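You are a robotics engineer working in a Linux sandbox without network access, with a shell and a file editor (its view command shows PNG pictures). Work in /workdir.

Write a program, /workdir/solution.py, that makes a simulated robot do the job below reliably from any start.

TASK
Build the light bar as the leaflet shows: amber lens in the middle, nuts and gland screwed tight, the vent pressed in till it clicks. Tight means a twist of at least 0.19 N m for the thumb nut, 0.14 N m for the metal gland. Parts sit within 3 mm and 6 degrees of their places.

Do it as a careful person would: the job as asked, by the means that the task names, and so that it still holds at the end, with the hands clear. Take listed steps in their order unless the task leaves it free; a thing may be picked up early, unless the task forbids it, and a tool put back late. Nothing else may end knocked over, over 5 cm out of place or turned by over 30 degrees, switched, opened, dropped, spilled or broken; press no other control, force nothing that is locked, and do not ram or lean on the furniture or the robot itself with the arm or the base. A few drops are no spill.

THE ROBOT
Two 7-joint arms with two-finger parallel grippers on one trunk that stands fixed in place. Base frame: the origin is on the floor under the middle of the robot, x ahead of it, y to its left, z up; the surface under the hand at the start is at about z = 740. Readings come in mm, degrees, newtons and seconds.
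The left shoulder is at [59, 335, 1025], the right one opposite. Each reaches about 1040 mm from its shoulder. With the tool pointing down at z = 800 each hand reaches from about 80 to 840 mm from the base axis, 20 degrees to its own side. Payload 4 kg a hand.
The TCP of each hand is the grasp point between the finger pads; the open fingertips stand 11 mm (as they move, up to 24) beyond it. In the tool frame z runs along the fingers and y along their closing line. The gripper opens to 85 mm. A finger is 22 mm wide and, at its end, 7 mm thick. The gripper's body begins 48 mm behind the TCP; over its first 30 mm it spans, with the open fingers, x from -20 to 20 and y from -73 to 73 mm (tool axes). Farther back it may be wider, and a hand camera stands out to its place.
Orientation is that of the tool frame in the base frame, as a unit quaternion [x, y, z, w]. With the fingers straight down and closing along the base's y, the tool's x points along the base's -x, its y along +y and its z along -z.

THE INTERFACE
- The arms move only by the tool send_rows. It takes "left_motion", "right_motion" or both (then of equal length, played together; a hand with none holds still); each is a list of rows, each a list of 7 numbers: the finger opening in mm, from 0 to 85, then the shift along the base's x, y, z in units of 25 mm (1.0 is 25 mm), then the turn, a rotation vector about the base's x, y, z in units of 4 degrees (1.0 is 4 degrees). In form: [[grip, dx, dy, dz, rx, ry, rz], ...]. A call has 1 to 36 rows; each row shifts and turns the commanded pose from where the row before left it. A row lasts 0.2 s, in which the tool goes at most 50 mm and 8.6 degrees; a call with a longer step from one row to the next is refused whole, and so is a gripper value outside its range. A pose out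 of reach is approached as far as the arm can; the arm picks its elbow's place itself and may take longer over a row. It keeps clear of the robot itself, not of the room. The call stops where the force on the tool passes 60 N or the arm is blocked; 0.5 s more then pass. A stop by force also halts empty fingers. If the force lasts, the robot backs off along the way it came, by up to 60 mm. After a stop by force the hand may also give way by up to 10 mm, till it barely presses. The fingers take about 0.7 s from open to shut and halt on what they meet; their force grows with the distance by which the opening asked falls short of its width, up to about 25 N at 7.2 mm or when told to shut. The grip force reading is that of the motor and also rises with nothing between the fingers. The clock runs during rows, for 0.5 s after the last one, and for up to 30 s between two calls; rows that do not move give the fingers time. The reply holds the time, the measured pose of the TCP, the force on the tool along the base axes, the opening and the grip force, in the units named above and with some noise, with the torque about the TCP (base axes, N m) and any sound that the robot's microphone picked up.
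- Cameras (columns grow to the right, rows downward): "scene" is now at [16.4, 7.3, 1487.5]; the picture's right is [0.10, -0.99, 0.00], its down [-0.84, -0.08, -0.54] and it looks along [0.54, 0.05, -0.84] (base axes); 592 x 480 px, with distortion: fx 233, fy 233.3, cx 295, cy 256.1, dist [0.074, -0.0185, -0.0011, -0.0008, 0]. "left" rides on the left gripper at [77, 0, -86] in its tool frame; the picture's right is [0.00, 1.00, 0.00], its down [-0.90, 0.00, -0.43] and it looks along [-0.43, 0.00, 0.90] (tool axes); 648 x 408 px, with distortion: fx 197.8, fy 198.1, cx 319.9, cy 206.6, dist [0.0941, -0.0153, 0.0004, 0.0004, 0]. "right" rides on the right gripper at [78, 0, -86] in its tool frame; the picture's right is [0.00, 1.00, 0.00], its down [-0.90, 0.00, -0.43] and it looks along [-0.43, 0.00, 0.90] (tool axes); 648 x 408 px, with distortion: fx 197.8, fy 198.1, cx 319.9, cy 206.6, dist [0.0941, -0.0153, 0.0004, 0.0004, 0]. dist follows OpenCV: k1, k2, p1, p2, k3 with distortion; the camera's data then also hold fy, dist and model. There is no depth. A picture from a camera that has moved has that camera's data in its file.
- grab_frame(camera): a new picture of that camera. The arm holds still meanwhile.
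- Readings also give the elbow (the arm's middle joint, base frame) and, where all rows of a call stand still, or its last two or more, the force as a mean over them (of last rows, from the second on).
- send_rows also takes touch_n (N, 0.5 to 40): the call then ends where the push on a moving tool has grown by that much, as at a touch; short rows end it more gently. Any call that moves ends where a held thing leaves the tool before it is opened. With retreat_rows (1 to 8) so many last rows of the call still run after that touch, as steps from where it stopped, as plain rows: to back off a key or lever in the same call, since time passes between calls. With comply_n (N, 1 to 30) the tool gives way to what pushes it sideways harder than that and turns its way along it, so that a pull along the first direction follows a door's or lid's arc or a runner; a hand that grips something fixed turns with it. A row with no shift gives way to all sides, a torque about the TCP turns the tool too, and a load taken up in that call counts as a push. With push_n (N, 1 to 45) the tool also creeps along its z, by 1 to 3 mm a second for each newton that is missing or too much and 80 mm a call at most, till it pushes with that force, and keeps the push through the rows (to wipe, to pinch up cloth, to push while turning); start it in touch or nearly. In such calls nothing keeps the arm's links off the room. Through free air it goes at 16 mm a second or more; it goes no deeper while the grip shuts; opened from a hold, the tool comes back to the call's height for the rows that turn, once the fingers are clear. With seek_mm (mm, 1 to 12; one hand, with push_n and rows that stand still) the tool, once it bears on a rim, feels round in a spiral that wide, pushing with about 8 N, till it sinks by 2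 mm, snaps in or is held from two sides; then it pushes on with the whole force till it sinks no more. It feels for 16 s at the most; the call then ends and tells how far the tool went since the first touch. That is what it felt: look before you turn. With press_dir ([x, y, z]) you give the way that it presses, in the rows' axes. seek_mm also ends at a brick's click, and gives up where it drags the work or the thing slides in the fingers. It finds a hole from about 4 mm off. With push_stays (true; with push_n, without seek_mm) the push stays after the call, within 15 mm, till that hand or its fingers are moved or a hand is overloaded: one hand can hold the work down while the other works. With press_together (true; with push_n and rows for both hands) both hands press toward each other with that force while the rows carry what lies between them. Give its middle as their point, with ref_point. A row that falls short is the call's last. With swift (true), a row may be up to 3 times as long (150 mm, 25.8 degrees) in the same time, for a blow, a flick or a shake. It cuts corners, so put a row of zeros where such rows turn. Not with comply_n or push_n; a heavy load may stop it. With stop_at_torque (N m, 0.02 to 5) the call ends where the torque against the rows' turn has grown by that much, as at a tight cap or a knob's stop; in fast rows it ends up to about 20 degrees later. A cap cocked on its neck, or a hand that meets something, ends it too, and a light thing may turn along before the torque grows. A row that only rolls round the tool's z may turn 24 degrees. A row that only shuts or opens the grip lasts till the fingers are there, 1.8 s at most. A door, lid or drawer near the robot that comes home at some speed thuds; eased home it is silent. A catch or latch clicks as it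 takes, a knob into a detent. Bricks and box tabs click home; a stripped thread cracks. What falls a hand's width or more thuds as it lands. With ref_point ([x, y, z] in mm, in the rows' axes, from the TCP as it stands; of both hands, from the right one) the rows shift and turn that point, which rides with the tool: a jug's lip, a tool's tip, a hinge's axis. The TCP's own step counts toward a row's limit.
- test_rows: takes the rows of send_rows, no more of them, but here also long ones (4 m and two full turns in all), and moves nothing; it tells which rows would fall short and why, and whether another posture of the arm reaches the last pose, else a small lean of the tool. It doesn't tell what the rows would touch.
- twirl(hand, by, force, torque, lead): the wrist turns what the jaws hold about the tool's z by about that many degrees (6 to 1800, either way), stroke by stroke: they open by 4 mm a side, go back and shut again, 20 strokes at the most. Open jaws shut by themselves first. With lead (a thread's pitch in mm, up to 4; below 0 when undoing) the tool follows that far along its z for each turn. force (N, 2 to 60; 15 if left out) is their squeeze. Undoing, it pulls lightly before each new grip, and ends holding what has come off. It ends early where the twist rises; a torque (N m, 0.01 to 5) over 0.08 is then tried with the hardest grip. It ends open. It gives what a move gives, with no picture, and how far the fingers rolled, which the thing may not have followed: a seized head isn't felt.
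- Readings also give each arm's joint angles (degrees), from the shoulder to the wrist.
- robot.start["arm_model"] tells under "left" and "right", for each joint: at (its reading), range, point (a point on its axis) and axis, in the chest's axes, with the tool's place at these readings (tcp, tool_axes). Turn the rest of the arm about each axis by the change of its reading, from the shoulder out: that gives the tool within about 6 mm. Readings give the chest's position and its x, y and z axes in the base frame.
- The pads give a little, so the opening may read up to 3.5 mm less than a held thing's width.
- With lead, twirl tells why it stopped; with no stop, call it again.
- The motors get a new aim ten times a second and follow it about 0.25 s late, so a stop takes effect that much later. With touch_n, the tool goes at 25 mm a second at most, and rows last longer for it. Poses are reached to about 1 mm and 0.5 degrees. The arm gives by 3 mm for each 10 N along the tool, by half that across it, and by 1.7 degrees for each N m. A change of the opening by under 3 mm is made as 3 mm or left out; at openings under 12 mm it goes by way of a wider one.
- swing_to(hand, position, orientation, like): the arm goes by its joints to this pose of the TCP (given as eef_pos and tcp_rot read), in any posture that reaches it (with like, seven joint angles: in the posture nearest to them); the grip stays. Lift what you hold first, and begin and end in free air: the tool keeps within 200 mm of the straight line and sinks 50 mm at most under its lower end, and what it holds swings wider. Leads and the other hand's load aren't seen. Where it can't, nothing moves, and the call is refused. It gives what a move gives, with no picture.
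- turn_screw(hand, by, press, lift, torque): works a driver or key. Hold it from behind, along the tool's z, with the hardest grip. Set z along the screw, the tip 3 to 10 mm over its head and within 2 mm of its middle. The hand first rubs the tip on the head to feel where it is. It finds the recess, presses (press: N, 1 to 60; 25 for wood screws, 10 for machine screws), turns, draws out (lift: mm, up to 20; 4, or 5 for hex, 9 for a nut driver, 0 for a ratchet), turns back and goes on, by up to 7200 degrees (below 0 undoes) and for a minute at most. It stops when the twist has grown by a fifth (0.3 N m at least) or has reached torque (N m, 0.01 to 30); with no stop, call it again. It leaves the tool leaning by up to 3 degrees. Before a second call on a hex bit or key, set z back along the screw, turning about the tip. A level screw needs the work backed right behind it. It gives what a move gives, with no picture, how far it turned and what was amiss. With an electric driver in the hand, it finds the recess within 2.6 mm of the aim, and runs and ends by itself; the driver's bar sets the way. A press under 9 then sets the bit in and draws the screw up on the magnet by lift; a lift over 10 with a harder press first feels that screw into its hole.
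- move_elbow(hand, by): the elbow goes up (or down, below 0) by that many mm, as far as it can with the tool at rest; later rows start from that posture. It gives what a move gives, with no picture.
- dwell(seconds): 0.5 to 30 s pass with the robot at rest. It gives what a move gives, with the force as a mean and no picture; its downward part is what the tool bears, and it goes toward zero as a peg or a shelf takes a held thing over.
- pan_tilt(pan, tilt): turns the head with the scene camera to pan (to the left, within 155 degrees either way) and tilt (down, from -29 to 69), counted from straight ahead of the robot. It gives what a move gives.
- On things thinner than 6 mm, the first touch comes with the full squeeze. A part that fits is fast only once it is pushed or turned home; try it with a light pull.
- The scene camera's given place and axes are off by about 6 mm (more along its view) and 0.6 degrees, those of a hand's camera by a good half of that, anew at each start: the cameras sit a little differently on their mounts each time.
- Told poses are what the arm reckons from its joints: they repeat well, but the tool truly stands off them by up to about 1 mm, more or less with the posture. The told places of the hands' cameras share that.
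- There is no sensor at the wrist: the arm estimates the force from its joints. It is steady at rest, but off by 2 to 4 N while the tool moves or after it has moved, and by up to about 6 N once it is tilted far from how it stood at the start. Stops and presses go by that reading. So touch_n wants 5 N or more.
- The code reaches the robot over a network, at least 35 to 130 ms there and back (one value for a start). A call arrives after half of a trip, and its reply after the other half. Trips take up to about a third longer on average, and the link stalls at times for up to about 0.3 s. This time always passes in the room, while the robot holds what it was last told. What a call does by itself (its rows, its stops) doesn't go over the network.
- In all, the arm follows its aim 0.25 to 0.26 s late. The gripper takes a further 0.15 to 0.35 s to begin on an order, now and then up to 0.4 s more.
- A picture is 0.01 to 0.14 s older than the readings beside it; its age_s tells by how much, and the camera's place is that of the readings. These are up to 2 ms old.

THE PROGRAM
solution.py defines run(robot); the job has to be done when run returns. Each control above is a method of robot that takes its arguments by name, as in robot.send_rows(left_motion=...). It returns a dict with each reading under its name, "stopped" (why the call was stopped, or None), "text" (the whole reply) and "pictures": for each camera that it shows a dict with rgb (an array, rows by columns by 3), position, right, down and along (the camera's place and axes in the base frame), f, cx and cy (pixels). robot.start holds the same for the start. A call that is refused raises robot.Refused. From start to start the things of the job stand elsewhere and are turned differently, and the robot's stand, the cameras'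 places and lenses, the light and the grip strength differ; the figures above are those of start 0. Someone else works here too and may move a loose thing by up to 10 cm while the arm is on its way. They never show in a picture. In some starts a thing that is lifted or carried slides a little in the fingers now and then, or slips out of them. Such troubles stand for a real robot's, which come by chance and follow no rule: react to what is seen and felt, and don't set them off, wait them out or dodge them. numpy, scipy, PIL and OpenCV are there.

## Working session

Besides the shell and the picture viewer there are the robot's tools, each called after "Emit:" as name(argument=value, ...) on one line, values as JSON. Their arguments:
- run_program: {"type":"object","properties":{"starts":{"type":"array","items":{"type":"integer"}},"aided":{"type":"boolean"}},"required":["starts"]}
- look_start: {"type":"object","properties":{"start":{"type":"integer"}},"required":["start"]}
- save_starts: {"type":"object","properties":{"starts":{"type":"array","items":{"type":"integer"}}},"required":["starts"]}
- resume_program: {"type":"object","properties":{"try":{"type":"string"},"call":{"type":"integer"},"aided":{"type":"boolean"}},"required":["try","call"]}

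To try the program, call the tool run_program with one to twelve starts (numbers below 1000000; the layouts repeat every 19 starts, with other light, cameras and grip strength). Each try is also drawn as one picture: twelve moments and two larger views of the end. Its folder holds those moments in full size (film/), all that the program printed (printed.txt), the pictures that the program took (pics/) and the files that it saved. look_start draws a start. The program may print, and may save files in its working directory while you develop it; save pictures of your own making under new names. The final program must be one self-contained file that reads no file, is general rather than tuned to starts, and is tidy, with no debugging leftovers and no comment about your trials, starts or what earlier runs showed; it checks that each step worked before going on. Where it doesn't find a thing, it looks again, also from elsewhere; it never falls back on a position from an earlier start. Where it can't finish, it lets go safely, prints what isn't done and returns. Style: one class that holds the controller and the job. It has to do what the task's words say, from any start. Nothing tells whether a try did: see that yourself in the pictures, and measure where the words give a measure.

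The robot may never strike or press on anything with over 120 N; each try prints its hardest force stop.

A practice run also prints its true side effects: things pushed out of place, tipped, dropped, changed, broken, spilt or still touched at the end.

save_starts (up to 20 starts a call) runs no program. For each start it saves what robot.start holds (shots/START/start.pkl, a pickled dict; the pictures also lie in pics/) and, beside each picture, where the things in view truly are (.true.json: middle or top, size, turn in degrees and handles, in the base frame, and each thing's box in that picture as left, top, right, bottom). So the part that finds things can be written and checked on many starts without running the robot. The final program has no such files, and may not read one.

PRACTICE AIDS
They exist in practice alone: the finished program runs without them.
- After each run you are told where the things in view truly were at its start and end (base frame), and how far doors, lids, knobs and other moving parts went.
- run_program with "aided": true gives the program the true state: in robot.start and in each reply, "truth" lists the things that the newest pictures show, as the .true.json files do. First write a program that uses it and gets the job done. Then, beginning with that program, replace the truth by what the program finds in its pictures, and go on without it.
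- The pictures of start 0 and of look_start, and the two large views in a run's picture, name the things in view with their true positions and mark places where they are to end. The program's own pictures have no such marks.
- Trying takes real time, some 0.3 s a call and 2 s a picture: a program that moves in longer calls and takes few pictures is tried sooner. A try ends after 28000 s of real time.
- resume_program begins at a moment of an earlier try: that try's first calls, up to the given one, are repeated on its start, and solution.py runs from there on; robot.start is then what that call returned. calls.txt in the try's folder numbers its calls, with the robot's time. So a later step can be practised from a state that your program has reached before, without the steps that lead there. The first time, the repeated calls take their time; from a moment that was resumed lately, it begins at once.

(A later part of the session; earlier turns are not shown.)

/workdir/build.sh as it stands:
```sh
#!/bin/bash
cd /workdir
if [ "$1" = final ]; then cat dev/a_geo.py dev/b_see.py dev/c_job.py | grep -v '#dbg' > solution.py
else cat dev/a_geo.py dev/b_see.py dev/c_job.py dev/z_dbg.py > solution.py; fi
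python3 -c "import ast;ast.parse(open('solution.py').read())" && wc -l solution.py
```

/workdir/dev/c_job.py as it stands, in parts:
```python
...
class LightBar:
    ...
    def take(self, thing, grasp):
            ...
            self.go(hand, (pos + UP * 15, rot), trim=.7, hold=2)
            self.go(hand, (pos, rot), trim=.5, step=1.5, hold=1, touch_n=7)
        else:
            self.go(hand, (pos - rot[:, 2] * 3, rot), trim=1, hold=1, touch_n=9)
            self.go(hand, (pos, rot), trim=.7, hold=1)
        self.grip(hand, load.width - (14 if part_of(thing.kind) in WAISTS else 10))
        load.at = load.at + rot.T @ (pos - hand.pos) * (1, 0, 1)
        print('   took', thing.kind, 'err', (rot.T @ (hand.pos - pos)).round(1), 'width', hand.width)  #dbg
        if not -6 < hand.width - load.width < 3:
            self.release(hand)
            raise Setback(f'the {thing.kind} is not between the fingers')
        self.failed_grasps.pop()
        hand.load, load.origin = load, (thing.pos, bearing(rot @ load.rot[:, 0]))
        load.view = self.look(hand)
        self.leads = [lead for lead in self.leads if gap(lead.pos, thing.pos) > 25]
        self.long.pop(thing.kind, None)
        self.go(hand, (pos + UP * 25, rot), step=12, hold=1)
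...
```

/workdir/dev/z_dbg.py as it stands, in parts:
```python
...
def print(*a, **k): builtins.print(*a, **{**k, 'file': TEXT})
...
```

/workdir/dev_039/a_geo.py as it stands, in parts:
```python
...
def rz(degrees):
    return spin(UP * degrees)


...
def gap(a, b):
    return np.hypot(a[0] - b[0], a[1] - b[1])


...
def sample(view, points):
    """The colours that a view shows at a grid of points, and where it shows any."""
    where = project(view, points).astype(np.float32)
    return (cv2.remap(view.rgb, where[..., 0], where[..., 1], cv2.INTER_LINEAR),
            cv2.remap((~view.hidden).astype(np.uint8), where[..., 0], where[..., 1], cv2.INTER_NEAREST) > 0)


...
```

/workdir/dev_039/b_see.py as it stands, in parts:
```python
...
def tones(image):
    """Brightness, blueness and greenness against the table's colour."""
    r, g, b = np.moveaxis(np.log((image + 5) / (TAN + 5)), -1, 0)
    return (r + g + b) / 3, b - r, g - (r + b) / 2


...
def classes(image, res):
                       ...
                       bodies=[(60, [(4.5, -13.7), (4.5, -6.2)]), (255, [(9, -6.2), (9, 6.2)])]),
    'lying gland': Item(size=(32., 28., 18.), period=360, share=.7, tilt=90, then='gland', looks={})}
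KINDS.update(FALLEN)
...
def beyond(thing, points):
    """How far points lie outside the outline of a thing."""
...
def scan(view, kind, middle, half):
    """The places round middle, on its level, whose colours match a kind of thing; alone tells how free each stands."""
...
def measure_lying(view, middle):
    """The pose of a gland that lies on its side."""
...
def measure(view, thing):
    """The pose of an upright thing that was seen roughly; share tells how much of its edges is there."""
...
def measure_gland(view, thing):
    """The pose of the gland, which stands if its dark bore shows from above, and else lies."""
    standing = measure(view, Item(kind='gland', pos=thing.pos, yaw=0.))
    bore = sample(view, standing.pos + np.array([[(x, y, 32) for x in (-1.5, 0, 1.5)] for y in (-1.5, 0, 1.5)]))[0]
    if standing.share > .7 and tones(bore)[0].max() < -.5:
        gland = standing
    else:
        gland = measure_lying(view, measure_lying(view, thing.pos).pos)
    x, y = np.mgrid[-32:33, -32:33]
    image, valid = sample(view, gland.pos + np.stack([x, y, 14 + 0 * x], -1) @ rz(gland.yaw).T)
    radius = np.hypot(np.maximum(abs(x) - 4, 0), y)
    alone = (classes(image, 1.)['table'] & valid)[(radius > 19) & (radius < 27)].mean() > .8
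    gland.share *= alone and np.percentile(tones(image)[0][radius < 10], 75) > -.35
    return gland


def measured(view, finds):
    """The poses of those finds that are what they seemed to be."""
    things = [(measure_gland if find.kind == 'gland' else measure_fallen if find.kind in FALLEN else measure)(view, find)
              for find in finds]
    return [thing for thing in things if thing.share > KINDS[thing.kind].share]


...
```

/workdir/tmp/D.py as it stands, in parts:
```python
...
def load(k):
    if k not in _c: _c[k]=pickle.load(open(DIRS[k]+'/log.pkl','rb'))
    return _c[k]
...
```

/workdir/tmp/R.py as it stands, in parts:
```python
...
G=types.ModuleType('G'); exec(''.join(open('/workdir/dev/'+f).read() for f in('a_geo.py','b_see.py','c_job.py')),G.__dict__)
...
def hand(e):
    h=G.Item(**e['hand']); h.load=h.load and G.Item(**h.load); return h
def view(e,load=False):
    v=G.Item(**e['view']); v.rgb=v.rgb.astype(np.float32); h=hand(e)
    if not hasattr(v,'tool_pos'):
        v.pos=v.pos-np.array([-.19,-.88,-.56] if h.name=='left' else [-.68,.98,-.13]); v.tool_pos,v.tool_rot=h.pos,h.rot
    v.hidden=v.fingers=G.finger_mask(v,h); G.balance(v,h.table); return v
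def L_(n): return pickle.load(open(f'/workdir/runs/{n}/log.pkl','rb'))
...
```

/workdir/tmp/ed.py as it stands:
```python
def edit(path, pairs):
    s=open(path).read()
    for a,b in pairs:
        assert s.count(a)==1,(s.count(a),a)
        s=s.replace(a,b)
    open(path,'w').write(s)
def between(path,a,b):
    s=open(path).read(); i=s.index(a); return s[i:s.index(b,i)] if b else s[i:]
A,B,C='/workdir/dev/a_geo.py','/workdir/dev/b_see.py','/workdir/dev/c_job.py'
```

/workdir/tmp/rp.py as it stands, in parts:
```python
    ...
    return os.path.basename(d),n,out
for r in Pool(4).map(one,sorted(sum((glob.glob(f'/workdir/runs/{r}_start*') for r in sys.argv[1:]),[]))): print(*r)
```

View /workdir/tmp/a.png

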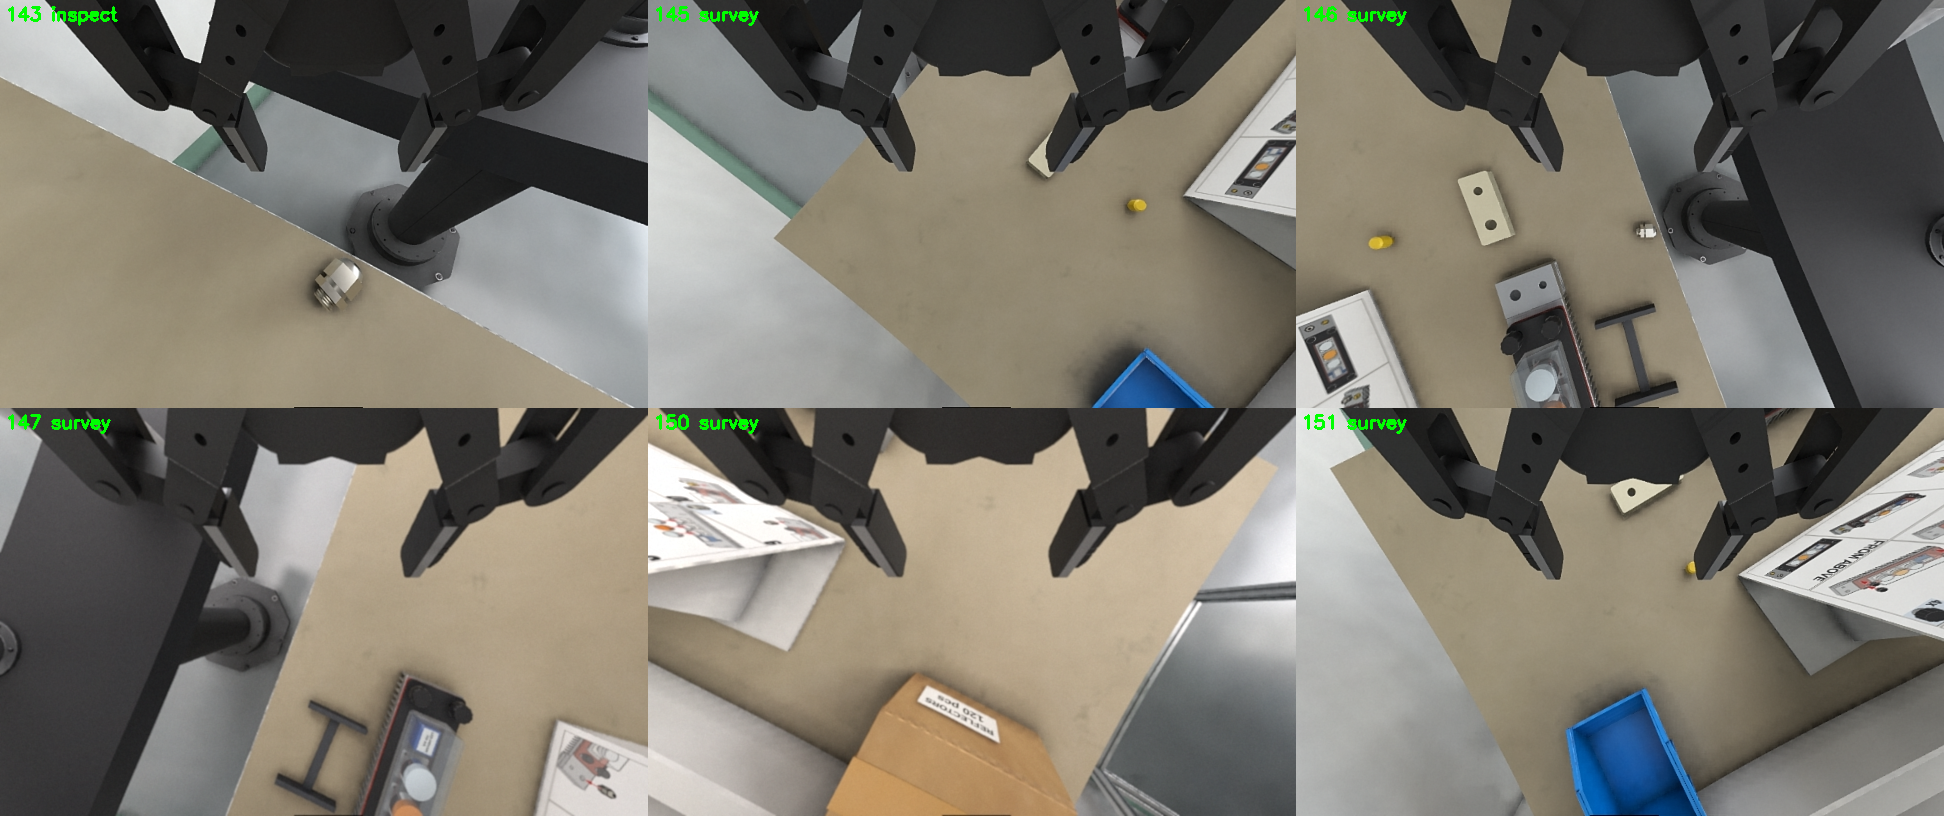

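```bash
cd /workdir/tmp && cat > gl.py <<'E'
from R import *
import os
ims=[]
for d in sorted(sum((glob.glob(f'/workdir/runs/{r}_start*') for r in ('036','039','041')),[])):
    L=L_(os.path.basename(d)); seen=[]
    for i,e in enumerate(L):
        if e['tag']!='inspect' or e['kind']!='gland': continue
        v=view(e); h=hand(e)
        if any(G.gap(v.pos,p)<10 for p in seen): continue
        seen.append(v.pos)
        for f in G.scan(v,'gland',v.pos*G.FLAT+G.UP*h.table,130):
            b=G.Item(kind='base',pos=e['base'][0],yaw=e['base'][1])
            if G.beyond(b,f.pos)<0: continue
            st=G.measure(v,G.Item(kind='gland',pos=f.pos,yaw=0.))
            bore=G.sample(v,st.pos+np.array([[(x,y,32) for x in(-1.5,0,1.5)] for y in(-1.5,0,1.5)]))[0]
            g=st if st.share>.7 and G.tones(bore)[0].max()<-.5 else G.measure_lying(v,G.measure_lying(v,f.pos).pos)
            x,y=np.mgrid[-32:33,-32:33]
            image,valid=G.sample(v,g.pos+np.stack([x,y,14+0*x],-1)@G.rz(g.yaw).T); r=np.hypot(np.maximum(abs(x)-4,0),y)
            c=G.classes(image,1.); al=(c['table']&valid)[(r>19)&(r<27)].mean(); br=np.percentile(G.tones(image)[0][r<10],75)
            if g.share<.5: continue
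            im=cv2.resize(np.clip(image,0,255)[...,::-1].astype(np.uint8),(130,130),interpolation=cv2.INTER_CUBIC)
            cv2.putText(im,f"{g.kind[0]}{g.share:.2f} a{al:.2f}",(2,12),0,.42,(0,255,0),1); cv2.putText(im,f"b{br:.2f} d{G.gap(g.pos,v.pos):.0f}",(2,125),0,.42,(0,255,0),1); ims.append(im)
n=12
while len(ims)%n: ims.append(0*ims[0])
cv2.imwrite('a.png',np.vstack([np.hstack(ims[j:j+n]) for j in range(0,len(ims),n)]))
E
timeout 560 python3 gl.py
```

```text
(no output)
```

View /workdir/tmp/a.png

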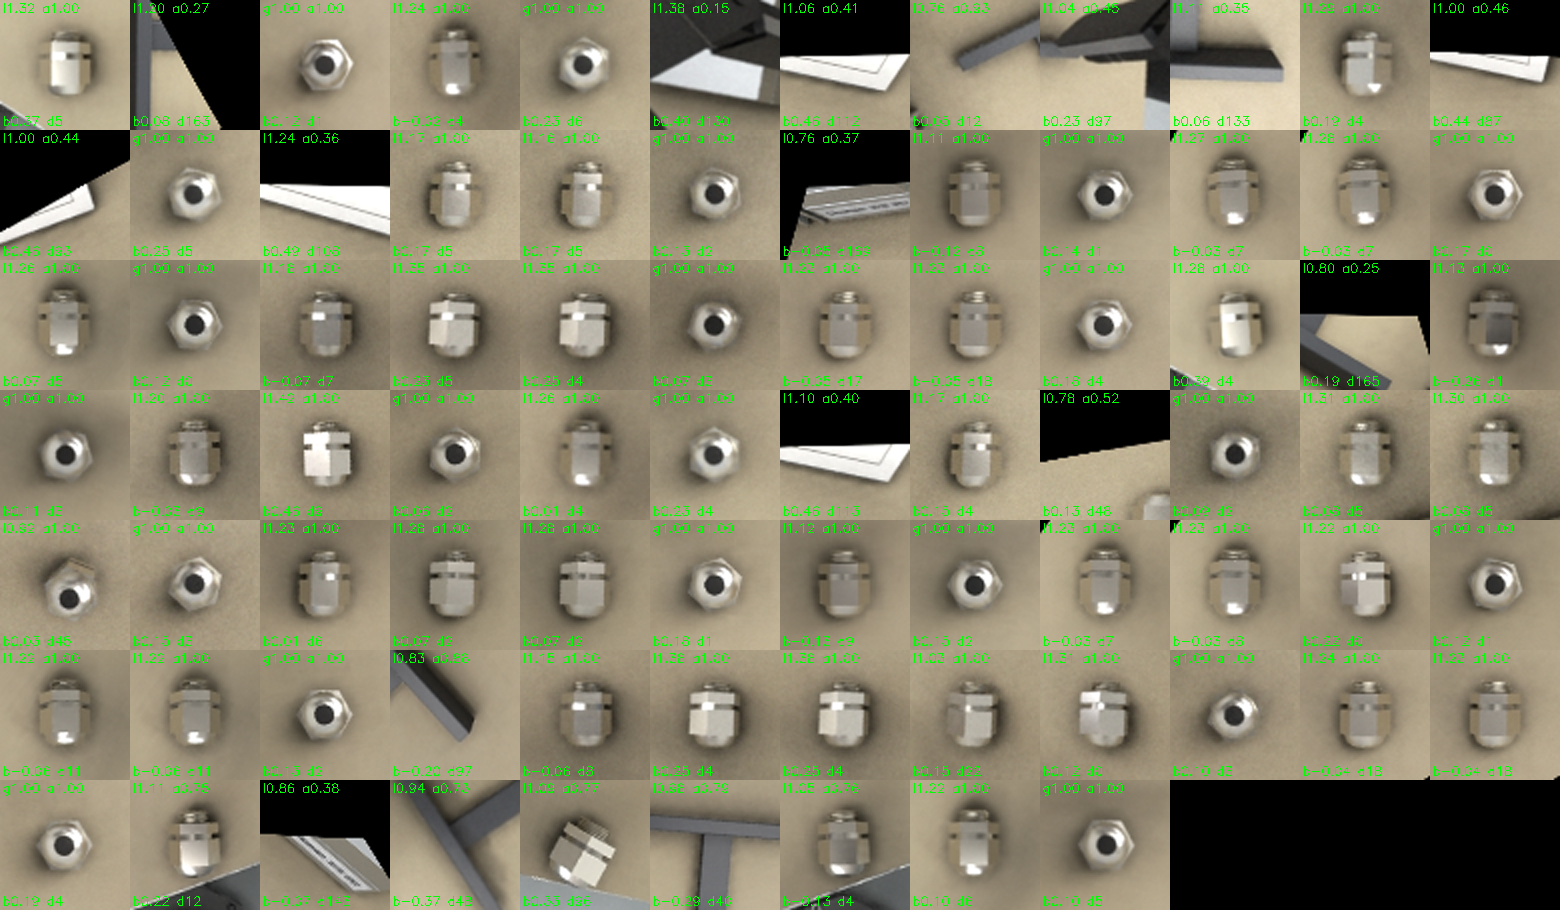

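```bash
cd /workdir/tmp && sed -e 's/^            if g.share<.5: continue/            T=G.tones(image); print(g.kind[0],round(g.share,2),round(al,2),round(br,2),"blue",np.percentile(T[1][r<10],[50,75]).round(2),"busy",c["busy"][r<12].mean().round(2),round(G.gap(g.pos,v.pos))) if al>.55 and g.share>.6 else 0; continue/' -e '/^n=12/,$d' gl.py > gl2.py && timeout 560 python3 gl2.py | sort -k7 -n | awk 'NR<4 || NR>62'
```

```text
l 1.05 0.76 -0.13 blue [0.14 0.15] busy 0.63 4
l 1.11 1.0 -0.12 blue [0.14 0.15] busy 0.61 8
l 1.12 1.0 -0.13 blue [0.14 0.15] busy 0.6 9
g 1.0 1.0 0.23 blue [0.18 0.21] busy 0.93 4
g 1.0 1.0 0.25 blue [0.17 0.21] busy 0.92 5
l 0.76 0.93 0.05 blue [0.02 0.23] busy 0.53 12
l 0.83 0.88 -0.2 blue [0.12 0.26] busy 0.68 97
l 0.98 0.79 -0.29 blue [0.27 0.28] busy 0.58 40
l 0.94 0.73 -0.37 blue [0.27 0.29] busy 0.68 48
```

```bash
cd /workdir/tmp && python3 - <<'E'
from ed import *
edit(B,[
('''    alone = (classes(image, 1.)['table'] & valid)[(radius > 19) & (radius < 27)].mean() > .8
    gland.share *= alone and np.percentile(tones(image)[0][radius < 10], 75) > -.35
''','''    alone = (classes(image, 1.)['table'] & valid)[(radius > 19) & (radius < 27)].mean() > .55
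    light, blue, _ = np.percentile(tones(image[radius < 10]), 75, axis=1)
    gland.share *= alone and light > -.35 and blue < .26
'''),
("'lying gland': Item(size=(32., 28., 18.), period=360, share=.7,","'lying gland': Item(size=(32., 28., 18.), period=360, share=.85,"),
])
edit(C,[("if not -6 < hand.width - load.width < 3:","if abs(hand.width - load.width) > 6:")])
E
python3 - <<'E'
from R import *
L=L_('041_start42')
for i in (143,163,177):
    v=view(L[i]); print([(t.kind,t.pos.round(),t.yaw,round(t.share,2)) for t in G.measured(v,G.scan(v,'gland',v.pos*G.FLAT+G.UP*740,130))])
E
cd ..; ./build.sh
```

```text
[('lying gland', array([ 374., -166.,  740.]), 160.0, 1.11)]
[('lying gland', array([ 374., -166.,  740.]), 160.0, 1.17)]
[]
1179 solution.py
```

Emit:
run_program(starts=[57,61,64,68,70,72,73,76,80,83,87,91], aided=true)

```text
start 57: the program ran to its end; ended at 1884 s after 922 calls; force stops 0; side effects: none; picture: runs/042_start57/film.png
truly, at the start (base frame, mm): finned lamp base middle [542.0, 15.0, 759.0], turned -92.0 degrees; potted driver middle [710.0, 231.0, 751.0], turned 23.0 degrees; led module middle [573.0, 434.0, 744.0], turned -170.0 degrees; reflector cup middle [638.0, 340.0, 752.0], turned -138.0 degrees; flood lens middle [558.0, 344.0, 749.0], turned -5.0 degrees; led module middle [475.0, 490.0, 744.0], turned 105.0 degrees; reflector cup middle [445.0, 236.0, 752.0], turned 176.0 degrees; amber lens middle [398.0, 379.0, 749.0], turned -50.0 degrees; led module middle [360.0, 303.0, 744.0], turned -23.0 degrees; reflector cup middle [636.0, 168.0, 752.0], turned -6.0 degrees; flood lens middle [642.0, 231.0, 749.0], turned 12.0 degrees; lamp gasket middle [411.0, -29.0, 754.0], turned -84.0 degrees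; lamp hood middle [686.0, -16.0, 761.0], turned -90.0 degrees; thumb nut middle [618.0, -224.0, 749.0], turned -94.0 degrees; thumb nut middle [717.0, -227.0, 749.0], turned -122.0 degrees; thumb nut middle [317.0, -128.0, 749.0], turned 158.0 degrees
truly, at the end (base frame, mm): finned lamp base middle [540.0, 16.0, 759.0], turned -92.0 degrees; potted driver middle [543.0, 120.0, 775.0], turned -92.0 degrees; led module middle [542.0, 73.0, 768.0], turned 88.0 degrees; flood lens middle [542.0, 73.0, 794.0], turned -97.0 degrees; led module middle [539.0, -21.0, 768.0], turned -92.0 degrees; amber lens middle [541.0, 25.0, 794.0], turned -142.0 degrees; led module middle [540.0, 26.0, 768.0], turned -91.0 degrees; flood lens middle [539.0, -21.0, 794.0], turned -65.0 degrees; lamp gasket middle [540.0, 47.0, 766.0], turned -91.0 degrees; lamp hood middle [540.0, 47.0, 789.0], turned -92.0 degrees; thumb nut middle [565.0, -79.0, 782.0], turned 22.0 degrees; thumb nut middle [516.0, 172.0, 782.0], turned -16.0 degrees; thumb nut middle [572.0, 171.0, 782.0], turned -123.0 degrees; thumb nut middle [509.0, -78.0, 782.0], turned 178.0 degrees; metal gland middle [556.0, -132.0, 774.0], turned -24.0 degrees; breather vent middle [514.0, -131.0, 767.0], turned -35.0 degrees
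1 setbacks; The light bar is built.

start 61: the program ran to its end; ended at 1837 s after 939 calls; force stops 0; side effects: none; picture: runs/042_start61/film.png
truly, at the start (base frame, mm): finned lamp base middle [575.0, -2.0, 759.0], turned -90.0 degrees; potted driver middle [499.0, 218.0, 751.0], turned 42.0 degrees; led module middle [423.0, 364.0, 744.0], turned -90.0 degrees; reflector cup middle [588.0, 373.0, 752.0], turned 95.0 degrees; flood lens middle [525.0, 370.0, 749.0], turned 26.0 degrees; led module middle [460.0, 292.0, 744.0], turned -101.0 degrees; reflector cup middle [705.0, 285.0, 752.0], turned -45.0 degrees; amber lens middle [535.0, 509.0, 749.0], turned -128.0 degrees; led module middle [416.0, 193.0, 744.0], turned 14.0 degrees; reflector cup middle [776.0, 395.0, 752.0], turned 89.0 degrees; flood lens middle [599.0, 227.0, 749.0], turned -92.0 degrees; lamp gasket middle [457.0, 9.0, 754.0], turned -94.0 degrees; lamp hood middle [701.0, 37.0, 761.0], turned 90.0 degrees; thumb nut middle [490.0, -207.0, 749.0], turned 144.0 degrees; thumb nut middle [500.0, -387.0, 749.0], turned 99.0 degrees; thumb nut middle [537.0, -320.0, 749.0], turned -105.0 degrees
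truly, at the end (base frame, mm): finned lamp base middle [575.0, -1.0, 759.0], turned -91.0 degrees; potted driver middle [577.0, 103.0, 775.0], turned -91.0 degrees; led module middle [575.0, 9.0, 768.0], turned 89.0 degrees; flood lens middle [576.0, 56.0, 794.0], turned -58.0 degrees; led module middle [576.0, 56.0, 768.0], turned 89.0 degrees; amber lens middle [575.0, 9.0, 794.0], turned 124.0 degrees; led module middle [574.0, -38.0, 768.0], turned 89.0 degrees; flood lens middle [574.0, -39.0, 794.0], turned -123.0 degrees; lamp gasket middle [575.0, 30.0, 766.0], turned -91.0 degrees; lamp hood middle [575.0, 30.0, 789.0], turned 89.0 degrees; thumb nut middle [601.0, -96.0, 782.0], turned -113.0 degrees; thumb nut middle [549.0, 155.0, 782.0], turned -147.0 degrees; thumb nut middle [605.0, 154.0, 782.0], turned 58.0 degrees; thumb nut middle [545.0, -95.0, 782.0], turned -72.0 degrees; metal gland middle [592.0, -148.0, 774.0], turned -145.0 degrees; breather vent middle [550.0, -148.0, 767.0], turned -174.0 degrees
1 setbacks; The light bar is built.

start 64: the program ran to its end; ended at 1731 s after 853 calls; force stops 0; side effects: none; picture: runs/042_start64/film.png
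truly, at the start (base frame, mm): finned lamp base middle [561.0, -27.0, 759.0], turned -93.0 degrees; potted driver middle [404.0, 168.0, 751.0], turned 122.0 degrees; led module middle [467.0, 353.0, 744.0], turned -140.0 degrees; reflector cup middle [429.0, 429.0, 752.0], turned -69.0 degrees; flood lens middle [726.0, 335.0, 749.0], turned -120.0 degrees; led module middle [419.0, 279.0, 744.0], turned 24.0 degrees; reflector cup middle [709.0, 414.0, 752.0], turned 160.0 degrees; amber lens middle [709.0, 239.0, 749.0], turned -66.0 degrees; led module middle [644.0, 311.0, 744.0], turned -20.0 degrees; reflector cup middle [531.0, 261.0, 752.0], turned -35.0 degrees; flood lens middle [488.0, 195.0, 749.0], turned 20.0 degrees; lamp gasket middle [438.0, -46.0, 754.0], turned -90.0 degrees; lamp hood middle [709.0, 44.0, 761.0], turned 94.0 degrees; thumb nut middle [410.0, -344.0, 749.0], turned 94.0 degrees; thumb nut middle [415.0, -418.0, 749.0], turned 177.0 degrees; thumb nut middle [760.0, -412.0, 749.0], turned -128.0 degrees
truly, at the end (base frame, mm): finned lamp base middle [559.0, -29.0, 759.0], turned -92.0 degrees; potted driver middle [562.0, 75.0, 775.0], turned 88.0 degrees; led module middle [561.0, 28.0, 768.0], turned 88.0 degrees; flood lens middle [558.0, -66.0, 794.0], turned 149.0 degrees; led module middle [558.0, -65.0, 768.0], turned -92.0 degrees; amber lens middle [560.0, -18.0, 794.0], turned -144.0 degrees; led module middle [559.0, -19.0, 768.0], turned -92.0 degrees; flood lens middle [561.0, 28.0, 794.0], turned -42.0 degrees; lamp gasket middle [560.0, 2.0, 766.0], turned -92.0 degrees; lamp hood middle [559.0, 2.0, 789.0], turned 88.0 degrees; thumb nut middle [536.0, 128.0, 782.0], turned -143.0 degrees; thumb nut middle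 [528.0, -122.0, 782.0], turned -93.0 degrees; thumb nut middle [584.0, -124.0, 782.0], turned 2.0 degrees; thumb nut middle [592.0, 126.0, 782.0], turned -35.0 degrees; metal gland middle [574.0, -176.0, 774.0], turned -163.0 degrees; breather vent middle [532.0, -175.0, 767.0], turned 78.0 degrees
0 setbacks; The light bar is built.

start 68: the program ran to its end; ended at 1779 s after 887 calls; force stops 0; side effects: none; picture: runs/042_start68/film.png
truly, at the start (base frame, mm): finned lamp base middle [514.0, 42.0, 759.0], turned -87.0 degrees; potted driver middle [695.0, 209.0, 751.0], turned -38.0 degrees; led module middle [527.0, 318.0, 744.0], turned -36.0 degrees; reflector cup middle [541.0, 399.0, 752.0], turned -177.0 degrees; flood lens middle [586.0, 461.0, 749.0], turned -29.0 degrees; led module middle [331.0, 421.0, 744.0], turned 39.0 degrees; reflector cup middle [421.0, 523.0, 752.0], turned -134.0 degrees; amber lens middle [396.0, 358.0, 749.0], turned 98.0 degrees; led module middle [390.0, 240.0, 744.0], turned 132.0 degrees; reflector cup middle [624.0, 272.0, 752.0], turned 48.0 degrees; flood lens middle [614.0, 187.0, 749.0], turned 5.0 degrees; lamp gasket middle [389.0, 53.0, 754.0], turned -93.0 degrees; lamp hood middle [672.0, -6.0, 761.0], turned 103.0 degrees; thumb nut middle [356.0, -317.0, 749.0], turned 143.0 degrees; thumb nut middle [443.0, -201.0, 749.0], turned 150.0 degrees; thumb nut middle [348.0, -130.0, 749.0], turned 23.0 degrees
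truly, at the end (base frame, mm): finned lamp base middle [512.0, 42.0, 759.0], turned -88.0 degrees; potted driver middle [509.0, 145.0, 775.0], turned -88.0 degrees; led module middle [510.0, 99.0, 768.0], turned -88.0 degrees; flood lens middle [510.0, 99.0, 794.0], turned -133.0 degrees; led module middle [513.0, 5.0, 768.0], turned -88.0 degrees; amber lens middle [511.0, 51.0, 794.0], turned 10.0 degrees; led module middle [512.0, 52.0, 768.0], turned 92.0 degrees; flood lens middle [513.0, 4.0, 794.0], turned -38.0 degrees; lamp gasket middle [511.0, 72.0, 766.0], turned -88.0 degrees; lamp hood middle [511.0, 73.0, 789.0], turned 92.0 degrees; thumb nut middle [535.0, 199.0, 782.0], turned -125.0 degrees; thumb nut middle [479.0, 197.0, 782.0], turned -88.0 degrees; thumb nut middle [543.0, -51.0, 782.0], turned 98.0 degrees; thumb nut middle [487.0, -53.0, 782.0], turned -90.0 degrees; metal gland middle [536.0, -105.0, 774.0], turned -163.0 degrees; breather vent middle [494.0, -106.0, 767.0], turned -109.0 degrees
1 setbacks; The light bar is built.

start 70: the program ran to its end; ended at 1839 s after 949 calls; force stops 0; side effects: none; picture: runs/042_start70/film.png
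truly, at the start (base frame, mm): finned lamp base middle [581.0, 4.0, 759.0], turned -95.0 degrees; potted driver middle [428.0, 304.0, 751.0], turned 154.0 degrees; led module middle [653.0, 390.0, 744.0], turned 22.0 degrees; reflector cup middle [464.0, 471.0, 752.0], turned -141.0 degrees; flood lens middle [602.0, 327.0, 749.0], turned 10.0 degrees; led module middle [427.0, 233.0, 744.0], turned 57.0 degrees; reflector cup middle [688.0, 181.0, 752.0], turned -113.0 degrees; amber lens middle [722.0, 317.0, 749.0], turned -135.0 degrees; led module middle [414.0, 389.0, 744.0], turned -32.0 degrees; reflector cup middle [499.0, 277.0, 752.0], turned 162.0 degrees; flood lens middle [582.0, 241.0, 749.0], turned -112.0 degrees; lamp gasket middle [449.0, 23.0, 754.0], turned -91.0 degrees; lamp hood middle [759.0, -5.0, 761.0], turned -89.0 degrees; thumb nut middle [672.0, -332.0, 749.0], turned -117.0 degrees; thumb nut middle [536.0, -318.0, 749.0], turned -57.0 degrees; thumb nut middle [492.0, -241.0, 749.0], turned -59.0 degrees
truly, at the end (base frame, mm): finned lamp base middle [578.0, 4.0, 759.0], turned -95.0 degrees; potted driver middle [587.0, 108.0, 775.0], turned 86.0 degrees; led module middle [583.0, 61.0, 768.0], turned -94.0 degrees; reflector cup middle [575.0, -33.0, 778.0], turned 131.0 degrees; flood lens middle [582.0, 61.0, 794.0], turned -85.0 degrees; led module middle [575.0, -33.0, 768.0], turned -94.0 degrees; reflector cup middle [579.0, 14.0, 778.0], turned 167.0 degrees; amber lens middle [579.0, 14.0, 794.0], turned 145.0 degrees; led module middle [579.0, 14.0, 768.0], turned -94.0 degrees; flood lens middle [575.0, -33.0, 794.0], turned -176.0 degrees; lamp gasket middle [581.0, 35.0, 766.0], turned -95.0 degrees; lamp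 hood middle [581.0, 34.0, 789.0], turned 85.0 degrees; thumb nut middle [543.0, -88.0, 782.0], turned -34.0 degrees; thumb nut middle [619.0, 157.0, 782.0], turned 99.0 degrees; thumb nut middle [563.0, 162.0, 782.0], turned 55.0 degrees; thumb nut middle [599.0, -92.0, 782.0], turned -162.0 degrees
2 setbacks; The light bar is built.

start 72: the program ran to its end; ended at 1840 s after 928 calls; force stops 0; side effects: none; picture: runs/042_start72/film.png
truly, at the start (base frame, mm): finned lamp base middle [571.0, -134.0, 759.0], turned -95.0 degrees; potted driver middle [576.0, 112.0, 751.0], turned 86.0 degrees; led module middle [433.0, 203.0, 744.0], turned 71.0 degrees; reflector cup middle [726.0, 195.0, 752.0], turned -78.0 degrees; flood lens middle [650.0, 184.0, 749.0], turned -156.0 degrees; led module middle [411.0, 280.0, 744.0], turned -52.0 degrees; reflector cup middle [489.0, 135.0, 752.0], turned 86.0 degrees; amber lens middle [519.0, 364.0, 749.0], turned 115.0 degrees; led module middle [641.0, 276.0, 744.0], turned 151.0 degrees; reflector cup middle [438.0, 361.0, 752.0], turned -44.0 degrees; flood lens middle [723.0, 128.0, 749.0], turned 44.0 degrees; lamp gasket middle [431.0, -99.0, 754.0], turned -91.0 degrees; lamp hood middle [695.0, -120.0, 761.0], turned -91.0 degrees; thumb nut middle [459.0, -310.0, 749.0], turned -70.0 degrees; thumb nut middle [382.0, -369.0, 749.0], turned -126.0 degrees; thumb nut middle [687.0, -352.0, 749.0], turned -138.0 degrees
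truly, at the end (base frame, mm): finned lamp base middle [570.0, -134.0, 759.0], turned -96.0 degrees; potted driver middle [580.0, -31.0, 775.0], turned 84.0 degrees; led module middle [571.0, -124.0, 768.0], turned -96.0 degrees; reflector cup middle [567.0, -171.0, 778.0], turned -158.0 degrees; flood lens middle [567.0, -171.0, 794.0], turned 118.0 degrees; led module middle [566.0, -171.0, 768.0], turned -96.0 degrees; reflector cup middle [571.0, -125.0, 778.0], turned 69.0 degrees; amber lens middle [571.0, -124.0, 794.0], turned 20.0 degrees; led module middle [576.0, -78.0, 768.0], turned 84.0 degrees; reflector cup middle [576.0, -78.0, 778.0], turned -141.0 degrees; flood lens middle [576.0, -78.0, 794.0], turned -37.0 degrees; lamp gasket middle [573.0, -103.0, 766.0], turned -96.0 degrees; lamp hood middle [573.0, -103.0, 789.0], turned -96.0 degrees; thumb nut middle [558.0, 24.0, 782.0], turned 55.0 degrees; thumb nut middle [533.0, -225.0, 782.0], turned -38.0 degrees; thumb nut middle [613.0, 18.0, 782.0], turned -57.0 degrees
2 setbacks; The light bar is built.

start 73: the program ran to its end; ended at 2077 s after 1254 calls; force stops 0; side effects: none; picture: runs/042_start73/film.png
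truly, at the start (base frame, mm): finned lamp base middle [582.0, -51.0, 759.0], turned -90.0 degrees; potted driver middle [487.0, 124.0, 751.0], turned 89.0 degrees; led module middle [395.0, 189.0, 744.0], turned 73.0 degrees; reflector cup middle [651.0, 465.0, 752.0], turned -92.0 degrees; flood lens middle [455.0, 434.0, 749.0], turned -109.0 degrees; led module middle [497.0, 258.0, 744.0], turned -158.0 degrees; reflector cup middle [681.0, 109.0, 752.0], turned -169.0 degrees; amber lens middle [642.0, 225.0, 749.0], turned 17.0 degrees; led module middle [531.0, 182.0, 744.0], turned 98.0 degrees; reflector cup middle [767.0, 199.0, 752.0], turned 37.0 degrees; flood lens middle [596.0, 161.0, 749.0], turned 165.0 degrees; lamp gasket middle [445.0, -50.0, 754.0], turned -90.0 degrees; lamp hood middle [698.0, -105.0, 761.0], turned -89.0 degrees; thumb nut middle [397.0, -443.0, 749.0], turned 126.0 degrees; thumb nut middle [687.0, -436.0, 749.0], turned 107.0 degrees; thumb nut middle [403.0, -260.0, 749.0], turned 1.0 degrees
truly, at the end (base frame, mm): finned lamp base middle [581.0, -51.0, 759.0], turned -90.0 degrees; potted driver middle [581.0, 53.0, 775.0], turned 90.0 degrees; led module middle [581.0, -41.0, 768.0], turned 90.0 degrees; reflector cup middle [581.0, -41.0, 778.0], turned 178.0 degrees; flood lens middle [581.0, 5.0, 794.0], turned 146.0 degrees; led module middle [581.0, -88.0, 768.0], turned 90.0 degrees; reflector cup middle [581.0, -88.0, 778.0], turned -168.0 degrees; amber lens middle [581.0, -40.0, 794.0], turned -57.0 degrees; led module middle [581.0, 6.0, 768.0], turned 90.0 degrees; reflector cup middle [581.0, 5.0, 778.0], turned -38.0 degrees; flood lens middle [581.0, -88.0, 794.0], turned 147.0 degrees; lamp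 gasket middle [581.0, -21.0, 766.0], turned -90.0 degrees; lamp hood middle [581.0, -21.0, 789.0], turned -90.0 degrees; thumb nut middle [609.0, -145.0, 782.0], turned 92.0 degrees; thumb nut middle [608.0, 105.0, 782.0], turned -154.0 degrees; thumb nut middle [552.0, 105.0, 782.0], turned 123.0 degrees
5 setbacks; The light bar is built.

start 76: the program ran to its end; ended at 1793 s after 901 calls; force stops 0; side effects: none; picture: runs/042_start76/film.png
truly, at the start (base frame, mm): finned lamp base middle [542.0, 15.0, 759.0], turned -92.0 degrees; potted driver middle [710.0, 231.0, 751.0], turned 23.0 degrees; led module middle [573.0, 434.0, 744.0], turned -170.0 degrees; reflector cup middle [637.0, 341.0, 752.0], turned -138.0 degrees; flood lens middle [558.0, 344.0, 749.0], turned -5.0 degrees; led module middle [475.0, 490.0, 744.0], turned 105.0 degrees; reflector cup middle [445.0, 236.0, 752.0], turned 176.0 degrees; amber lens middle [398.0, 379.0, 749.0], turned -50.0 degrees; led module middle [360.0, 303.0, 744.0], turned -23.0 degrees; reflector cup middle [636.0, 168.0, 752.0], turned -6.0 degrees; flood lens middle [642.0, 231.0, 749.0], turned 12.0 degrees; lamp gasket middle [411.0, -29.0, 754.0], turned -84.0 degrees; lamp hood middle [686.0, -15.0, 761.0], turned -90.0 degrees; thumb nut middle [618.0, -224.0, 749.0], turned -94.0 degrees; thumb nut middle [717.0, -226.0, 749.0], turned -122.0 degrees; thumb nut middle [317.0, -128.0, 749.0], turned 158.0 degrees
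truly, at the end (base frame, mm): finned lamp base middle [539.0, 14.0, 759.0], turned -92.0 degrees; potted driver middle [543.0, 118.0, 775.0], turned -91.0 degrees; led module middle [541.0, 71.0, 768.0], turned 88.0 degrees; flood lens middle [542.0, 70.0, 794.0], turned -97.0 degrees; led module middle [538.0, -23.0, 768.0], turned -92.0 degrees; reflector cup middle [541.0, 70.0, 778.0], turned 114.0 degrees; amber lens middle [540.0, 23.0, 794.0], turned -141.0 degrees; led module middle [540.0, 24.0, 768.0], turned -92.0 degrees; reflector cup middle [539.0, -24.0, 778.0], turned -68.0 degrees; flood lens middle [539.0, -24.0, 794.0], turned -65.0 degrees; lamp gasket middle [540.0, 45.0, 766.0], turned -92.0 degrees; lamp hood middle [540.0, 44.0, 789.0], turned -92.0 degrees; thumb nut middle [564.0, -81.0, 782.0], turned 18.0 degrees; thumb nut middle [516.0, 170.0, 782.0], turned 0.0 degrees; thumb nut middle [572.0, 169.0, 782.0], turned -119.0 degrees; thumb nut middle [509.0, -79.0, 782.0], turned -171.0 degrees
0 setbacks; The light bar is built.

start 80: the program ran to its end; ended at 1800 s after 920 calls; force stops 0; side effects: none; picture: runs/042_start80/film.png
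truly, at the start (base frame, mm): finned lamp base middle [575.0, -2.0, 759.0], turned -90.0 degrees; potted driver middle [499.0, 218.0, 751.0], turned 42.0 degrees; led module middle [423.0, 364.0, 744.0], turned -90.0 degrees; reflector cup middle [588.0, 373.0, 752.0], turned 95.0 degrees; flood lens middle [525.0, 370.0, 749.0], turned 26.0 degrees; led module middle [460.0, 292.0, 744.0], turned -101.0 degrees; reflector cup middle [705.0, 285.0, 752.0], turned -45.0 degrees; amber lens middle [535.0, 509.0, 749.0], turned -128.0 degrees; led module middle [416.0, 193.0, 744.0], turned 14.0 degrees; reflector cup middle [776.0, 395.0, 752.0], turned 89.0 degrees; flood lens middle [599.0, 227.0, 749.0], turned -92.0 degrees; lamp gasket middle [457.0, 9.0, 754.0], turned -94.0 degrees; lamp hood middle [701.0, 37.0, 761.0], turned 90.0 degrees; thumb nut middle [490.0, -207.0, 749.0], turned 144.0 degrees; thumb nut middle [500.0, -387.0, 749.0], turned 99.0 degrees; thumb nut middle [537.0, -320.0, 749.0], turned -105.0 degrees
truly, at the end (base frame, mm): finned lamp base middle [575.0, -1.0, 759.0], turned -90.0 degrees; potted driver middle [576.0, 103.0, 775.0], turned -91.0 degrees; led module middle [576.0, 56.0, 768.0], turned 90.0 degrees; flood lens middle [576.0, 55.0, 794.0], turned -64.0 degrees; led module middle [575.0, -38.0, 768.0], turned 90.0 degrees; amber lens middle [576.0, 8.0, 794.0], turned 126.0 degrees; led module middle [575.0, 9.0, 768.0], turned -90.0 degrees; flood lens middle [576.0, -38.0, 794.0], turned -122.0 degrees; lamp gasket middle [575.0, 30.0, 766.0], turned -91.0 degrees; lamp hood middle [575.0, 30.0, 789.0], turned 89.0 degrees; thumb nut middle [603.0, -95.0, 782.0], turned -113.0 degrees; thumb nut middle [548.0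, 155.0, 782.0], turned -123.0 degrees; thumb nut middle [604.0, 155.0, 782.0], turned 54.0 degrees; thumb nut middle [547.0, -95.0, 782.0], turned -70.0 degrees; metal gland middle [594.0, -148.0, 774.0], turned -176.0 degrees; breather vent middle [552.0, -148.0, 767.0], turned -173.0 degrees
0 setbacks; The light bar is built.

start 83: the program ran to its end; ended at 1714 s after 849 calls; force stops 0; side effects: none; picture: runs/042_start83/film.png
truly, at the start (base frame, mm): finned lamp base middle [561.0, -27.0, 759.0], turned -93.0 degrees; potted driver middle [404.0, 168.0, 751.0], turned 122.0 degrees; led module middle [467.0, 353.0, 744.0], turned -140.0 degrees; reflector cup middle [429.0, 428.0, 752.0], turned -69.0 degrees; flood lens middle [726.0, 334.0, 749.0], turned -120.0 degrees; led module middle [419.0, 279.0, 744.0], turned 24.0 degrees; reflector cup middle [709.0, 413.0, 752.0], turned 160.0 degrees; amber lens middle [709.0, 239.0, 749.0], turned -66.0 degrees; led module middle [644.0, 311.0, 744.0], turned -20.0 degrees; reflector cup middle [531.0, 261.0, 752.0], turned -35.0 degrees; flood lens middle [488.0, 194.0, 749.0], turned 20.0 degrees; lamp gasket middle [438.0, -47.0, 754.0], turned -90.0 degrees; lamp hood middle [709.0, 43.0, 761.0], turned 94.0 degrees; thumb nut middle [410.0, -344.0, 749.0], turned 94.0 degrees; thumb nut middle [415.0, -418.0, 749.0], turned 177.0 degrees; thumb nut middle [760.0, -413.0, 749.0], turned -128.0 degrees
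truly, at the end (base frame, mm): finned lamp base middle [559.0, -28.0, 759.0], turned -93.0 degrees; potted driver middle [564.0, 76.0, 775.0], turned 87.0 degrees; led module middle [560.0, -18.0, 768.0], turned 87.0 degrees; flood lens middle [558.0, -66.0, 794.0], turned 147.0 degrees; led module middle [558.0, -65.0, 768.0], turned -93.0 degrees; amber lens middle [560.0, -18.0, 794.0], turned -129.0 degrees; led module middle [562.0, 29.0, 768.0], turned -93.0 degrees; flood lens middle [563.0, 29.0, 794.0], turned -58.0 degrees; lamp gasket middle [561.0, 3.0, 766.0], turned -93.0 degrees; lamp hood middle [561.0, 3.0, 789.0], turned 87.0 degrees; thumb nut middle [527.0, -120.0, 782.0], turned 173.0 degrees; thumb nut middle [539.0, 129.0, 782.0], turned -28.0 degrees; thumb nut middle [583.0, -123.0, 782.0], turned -1.0 degrees; thumb nut middle [595.0, 127.0, 782.0], turned -32.0 degrees; metal gland middle [572.0, -176.0, 774.0], turned -6.0 degrees; breather vent middle [530.0, -174.0, 767.0], turned 78.0 degrees
0 setbacks; The light bar is built.

start 87: the program ran to its end; ended at 1774 s after 876 calls; force stops 0; side effects: none; picture: runs/042_start87/film.png
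truly, at the start (base frame, mm): finned lamp base middle [514.0, 42.0, 759.0], turned -87.0 degrees; potted driver middle [695.0, 209.0, 751.0], turned -38.0 degrees; led module middle [527.0, 318.0, 744.0], turned -36.0 degrees; reflector cup middle [541.0, 399.0, 752.0], turned -177.0 degrees; flood lens middle [586.0, 461.0, 749.0], turned -29.0 degrees; led module middle [331.0, 421.0, 744.0], turned 39.0 degrees; reflector cup middle [421.0, 523.0, 752.0], turned -134.0 degrees; amber lens middle [396.0, 358.0, 749.0], turned 98.0 degrees; led module middle [390.0, 240.0, 744.0], turned 132.0 degrees; reflector cup middle [624.0, 272.0, 752.0], turned 48.0 degrees; flood lens middle [614.0, 187.0, 749.0], turned 5.0 degrees; lamp gasket middle [389.0, 53.0, 754.0], turned -93.0 degrees; lamp hood middle [672.0, -6.0, 761.0], turned 103.0 degrees; thumb nut middle [356.0, -317.0, 749.0], turned 143.0 degrees; thumb nut middle [443.0, -201.0, 749.0], turned 150.0 degrees; thumb nut middle [348.0, -130.0, 749.0], turned 23.0 degrees
truly, at the end (base frame, mm): finned lamp base middle [512.0, 42.0, 759.0], turned -87.0 degrees; potted driver middle [508.0, 146.0, 775.0], turned -87.0 degrees; led module middle [512.0, 52.0, 768.0], turned -87.0 degrees; reflector cup middle [512.0, 51.0, 778.0], turned 126.0 degrees; flood lens middle [510.0, 98.0, 794.0], turned -132.0 degrees; led module middle [514.0, 5.0, 768.0], turned -87.0 degrees; amber lens middle [512.0, 51.0, 794.0], turned 11.0 degrees; led module middle [510.0, 99.0, 768.0], turned 93.0 degrees; flood lens middle [514.0, 4.0, 794.0], turned -67.0 degrees; lamp gasket middle [512.0, 73.0, 766.0], turned -87.0 degrees; lamp hood middle [511.0, 72.0, 789.0], turned 92.0 degrees; thumb nut middle [533.0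, 199.0, 782.0], turned -122.0 degrees; thumb nut middle [477.0, 196.0, 782.0], turned -88.0 degrees; thumb nut middle [545.0, -51.0, 782.0], turned 126.0 degrees; thumb nut middle [489.0, -53.0, 782.0], turned -75.0 degrees; metal gland middle [539.0, -104.0, 774.0], turned -163.0 degrees
0 setbacks; The light bar is built.

start 91: the program ran to its end; ended at 1839 s after 962 calls; force stops 0; side effects: none; picture: runs/042_start91/film.png
truly, at the start (base frame, mm): finned lamp base middle [571.0, -134.0, 759.0], turned -95.0 degrees; potted driver middle [576.0, 112.0, 751.0], turned 86.0 degrees; led module middle [433.0, 204.0, 744.0], turned 71.0 degrees; reflector cup middle [725.0, 195.0, 752.0], turned -78.0 degrees; flood lens middle [650.0, 184.0, 749.0], turned -156.0 degrees; led module middle [411.0, 280.0, 744.0], turned -52.0 degrees; reflector cup middle [489.0, 135.0, 752.0], turned 87.0 degrees; amber lens middle [519.0, 364.0, 749.0], turned 115.0 degrees; led module middle [641.0, 276.0, 744.0], turned 151.0 degrees; reflector cup middle [438.0, 361.0, 752.0], turned -44.0 degrees; flood lens middle [723.0, 128.0, 749.0], turned 44.0 degrees; lamp gasket middle [431.0, -98.0, 754.0], turned -91.0 degrees; lamp hood middle [695.0, -120.0, 761.0], turned -91.0 degrees; thumb nut middle [460.0, -310.0, 749.0], turned -70.0 degrees; thumb nut middle [383.0, -369.0, 749.0], turned -126.0 degrees; thumb nut middle [687.0, -352.0, 749.0], turned -138.0 degrees
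truly, at the end (base frame, mm): finned lamp base middle [566.0, -137.0, 759.0], turned -96.0 degrees; potted driver middle [577.0, -33.0, 775.0], turned 84.0 degrees; led module middle [568.0, -127.0, 768.0], turned -96.0 degrees; reflector cup middle [562.0, -173.0, 778.0], turned 22.0 degrees; flood lens middle [562.0, -173.0, 794.0], turned 124.0 degrees; led module middle [562.0, -173.0, 768.0], turned -96.0 degrees; amber lens middle [567.0, -126.0, 794.0], turned 20.0 degrees; led module middle [573.0, -80.0, 768.0], turned 84.0 degrees; reflector cup middle [573.0, -80.0, 778.0], turned -138.0 degrees; flood lens middle [573.0, -80.0, 794.0], turned -33.0 degrees; lamp gasket middle [570.0, -107.0, 766.0], turned -96.0 degrees; lamp hood middle [570.0, -107.0, 789.0], turned -96.0 degrees; thumb nut middle [555.0, 21.0, 782.0], turned 57.0 degrees; thumb nut middle [584.0, -233.0, 782.0], turned 150.0 degrees; thumb nut middle [529.0, -227.0, 782.0], turned -52.0 degrees; thumb nut middle [611.0, 15.0, 782.0], turned -81.0 degrees
2 setbacks; The light bar is built.
```

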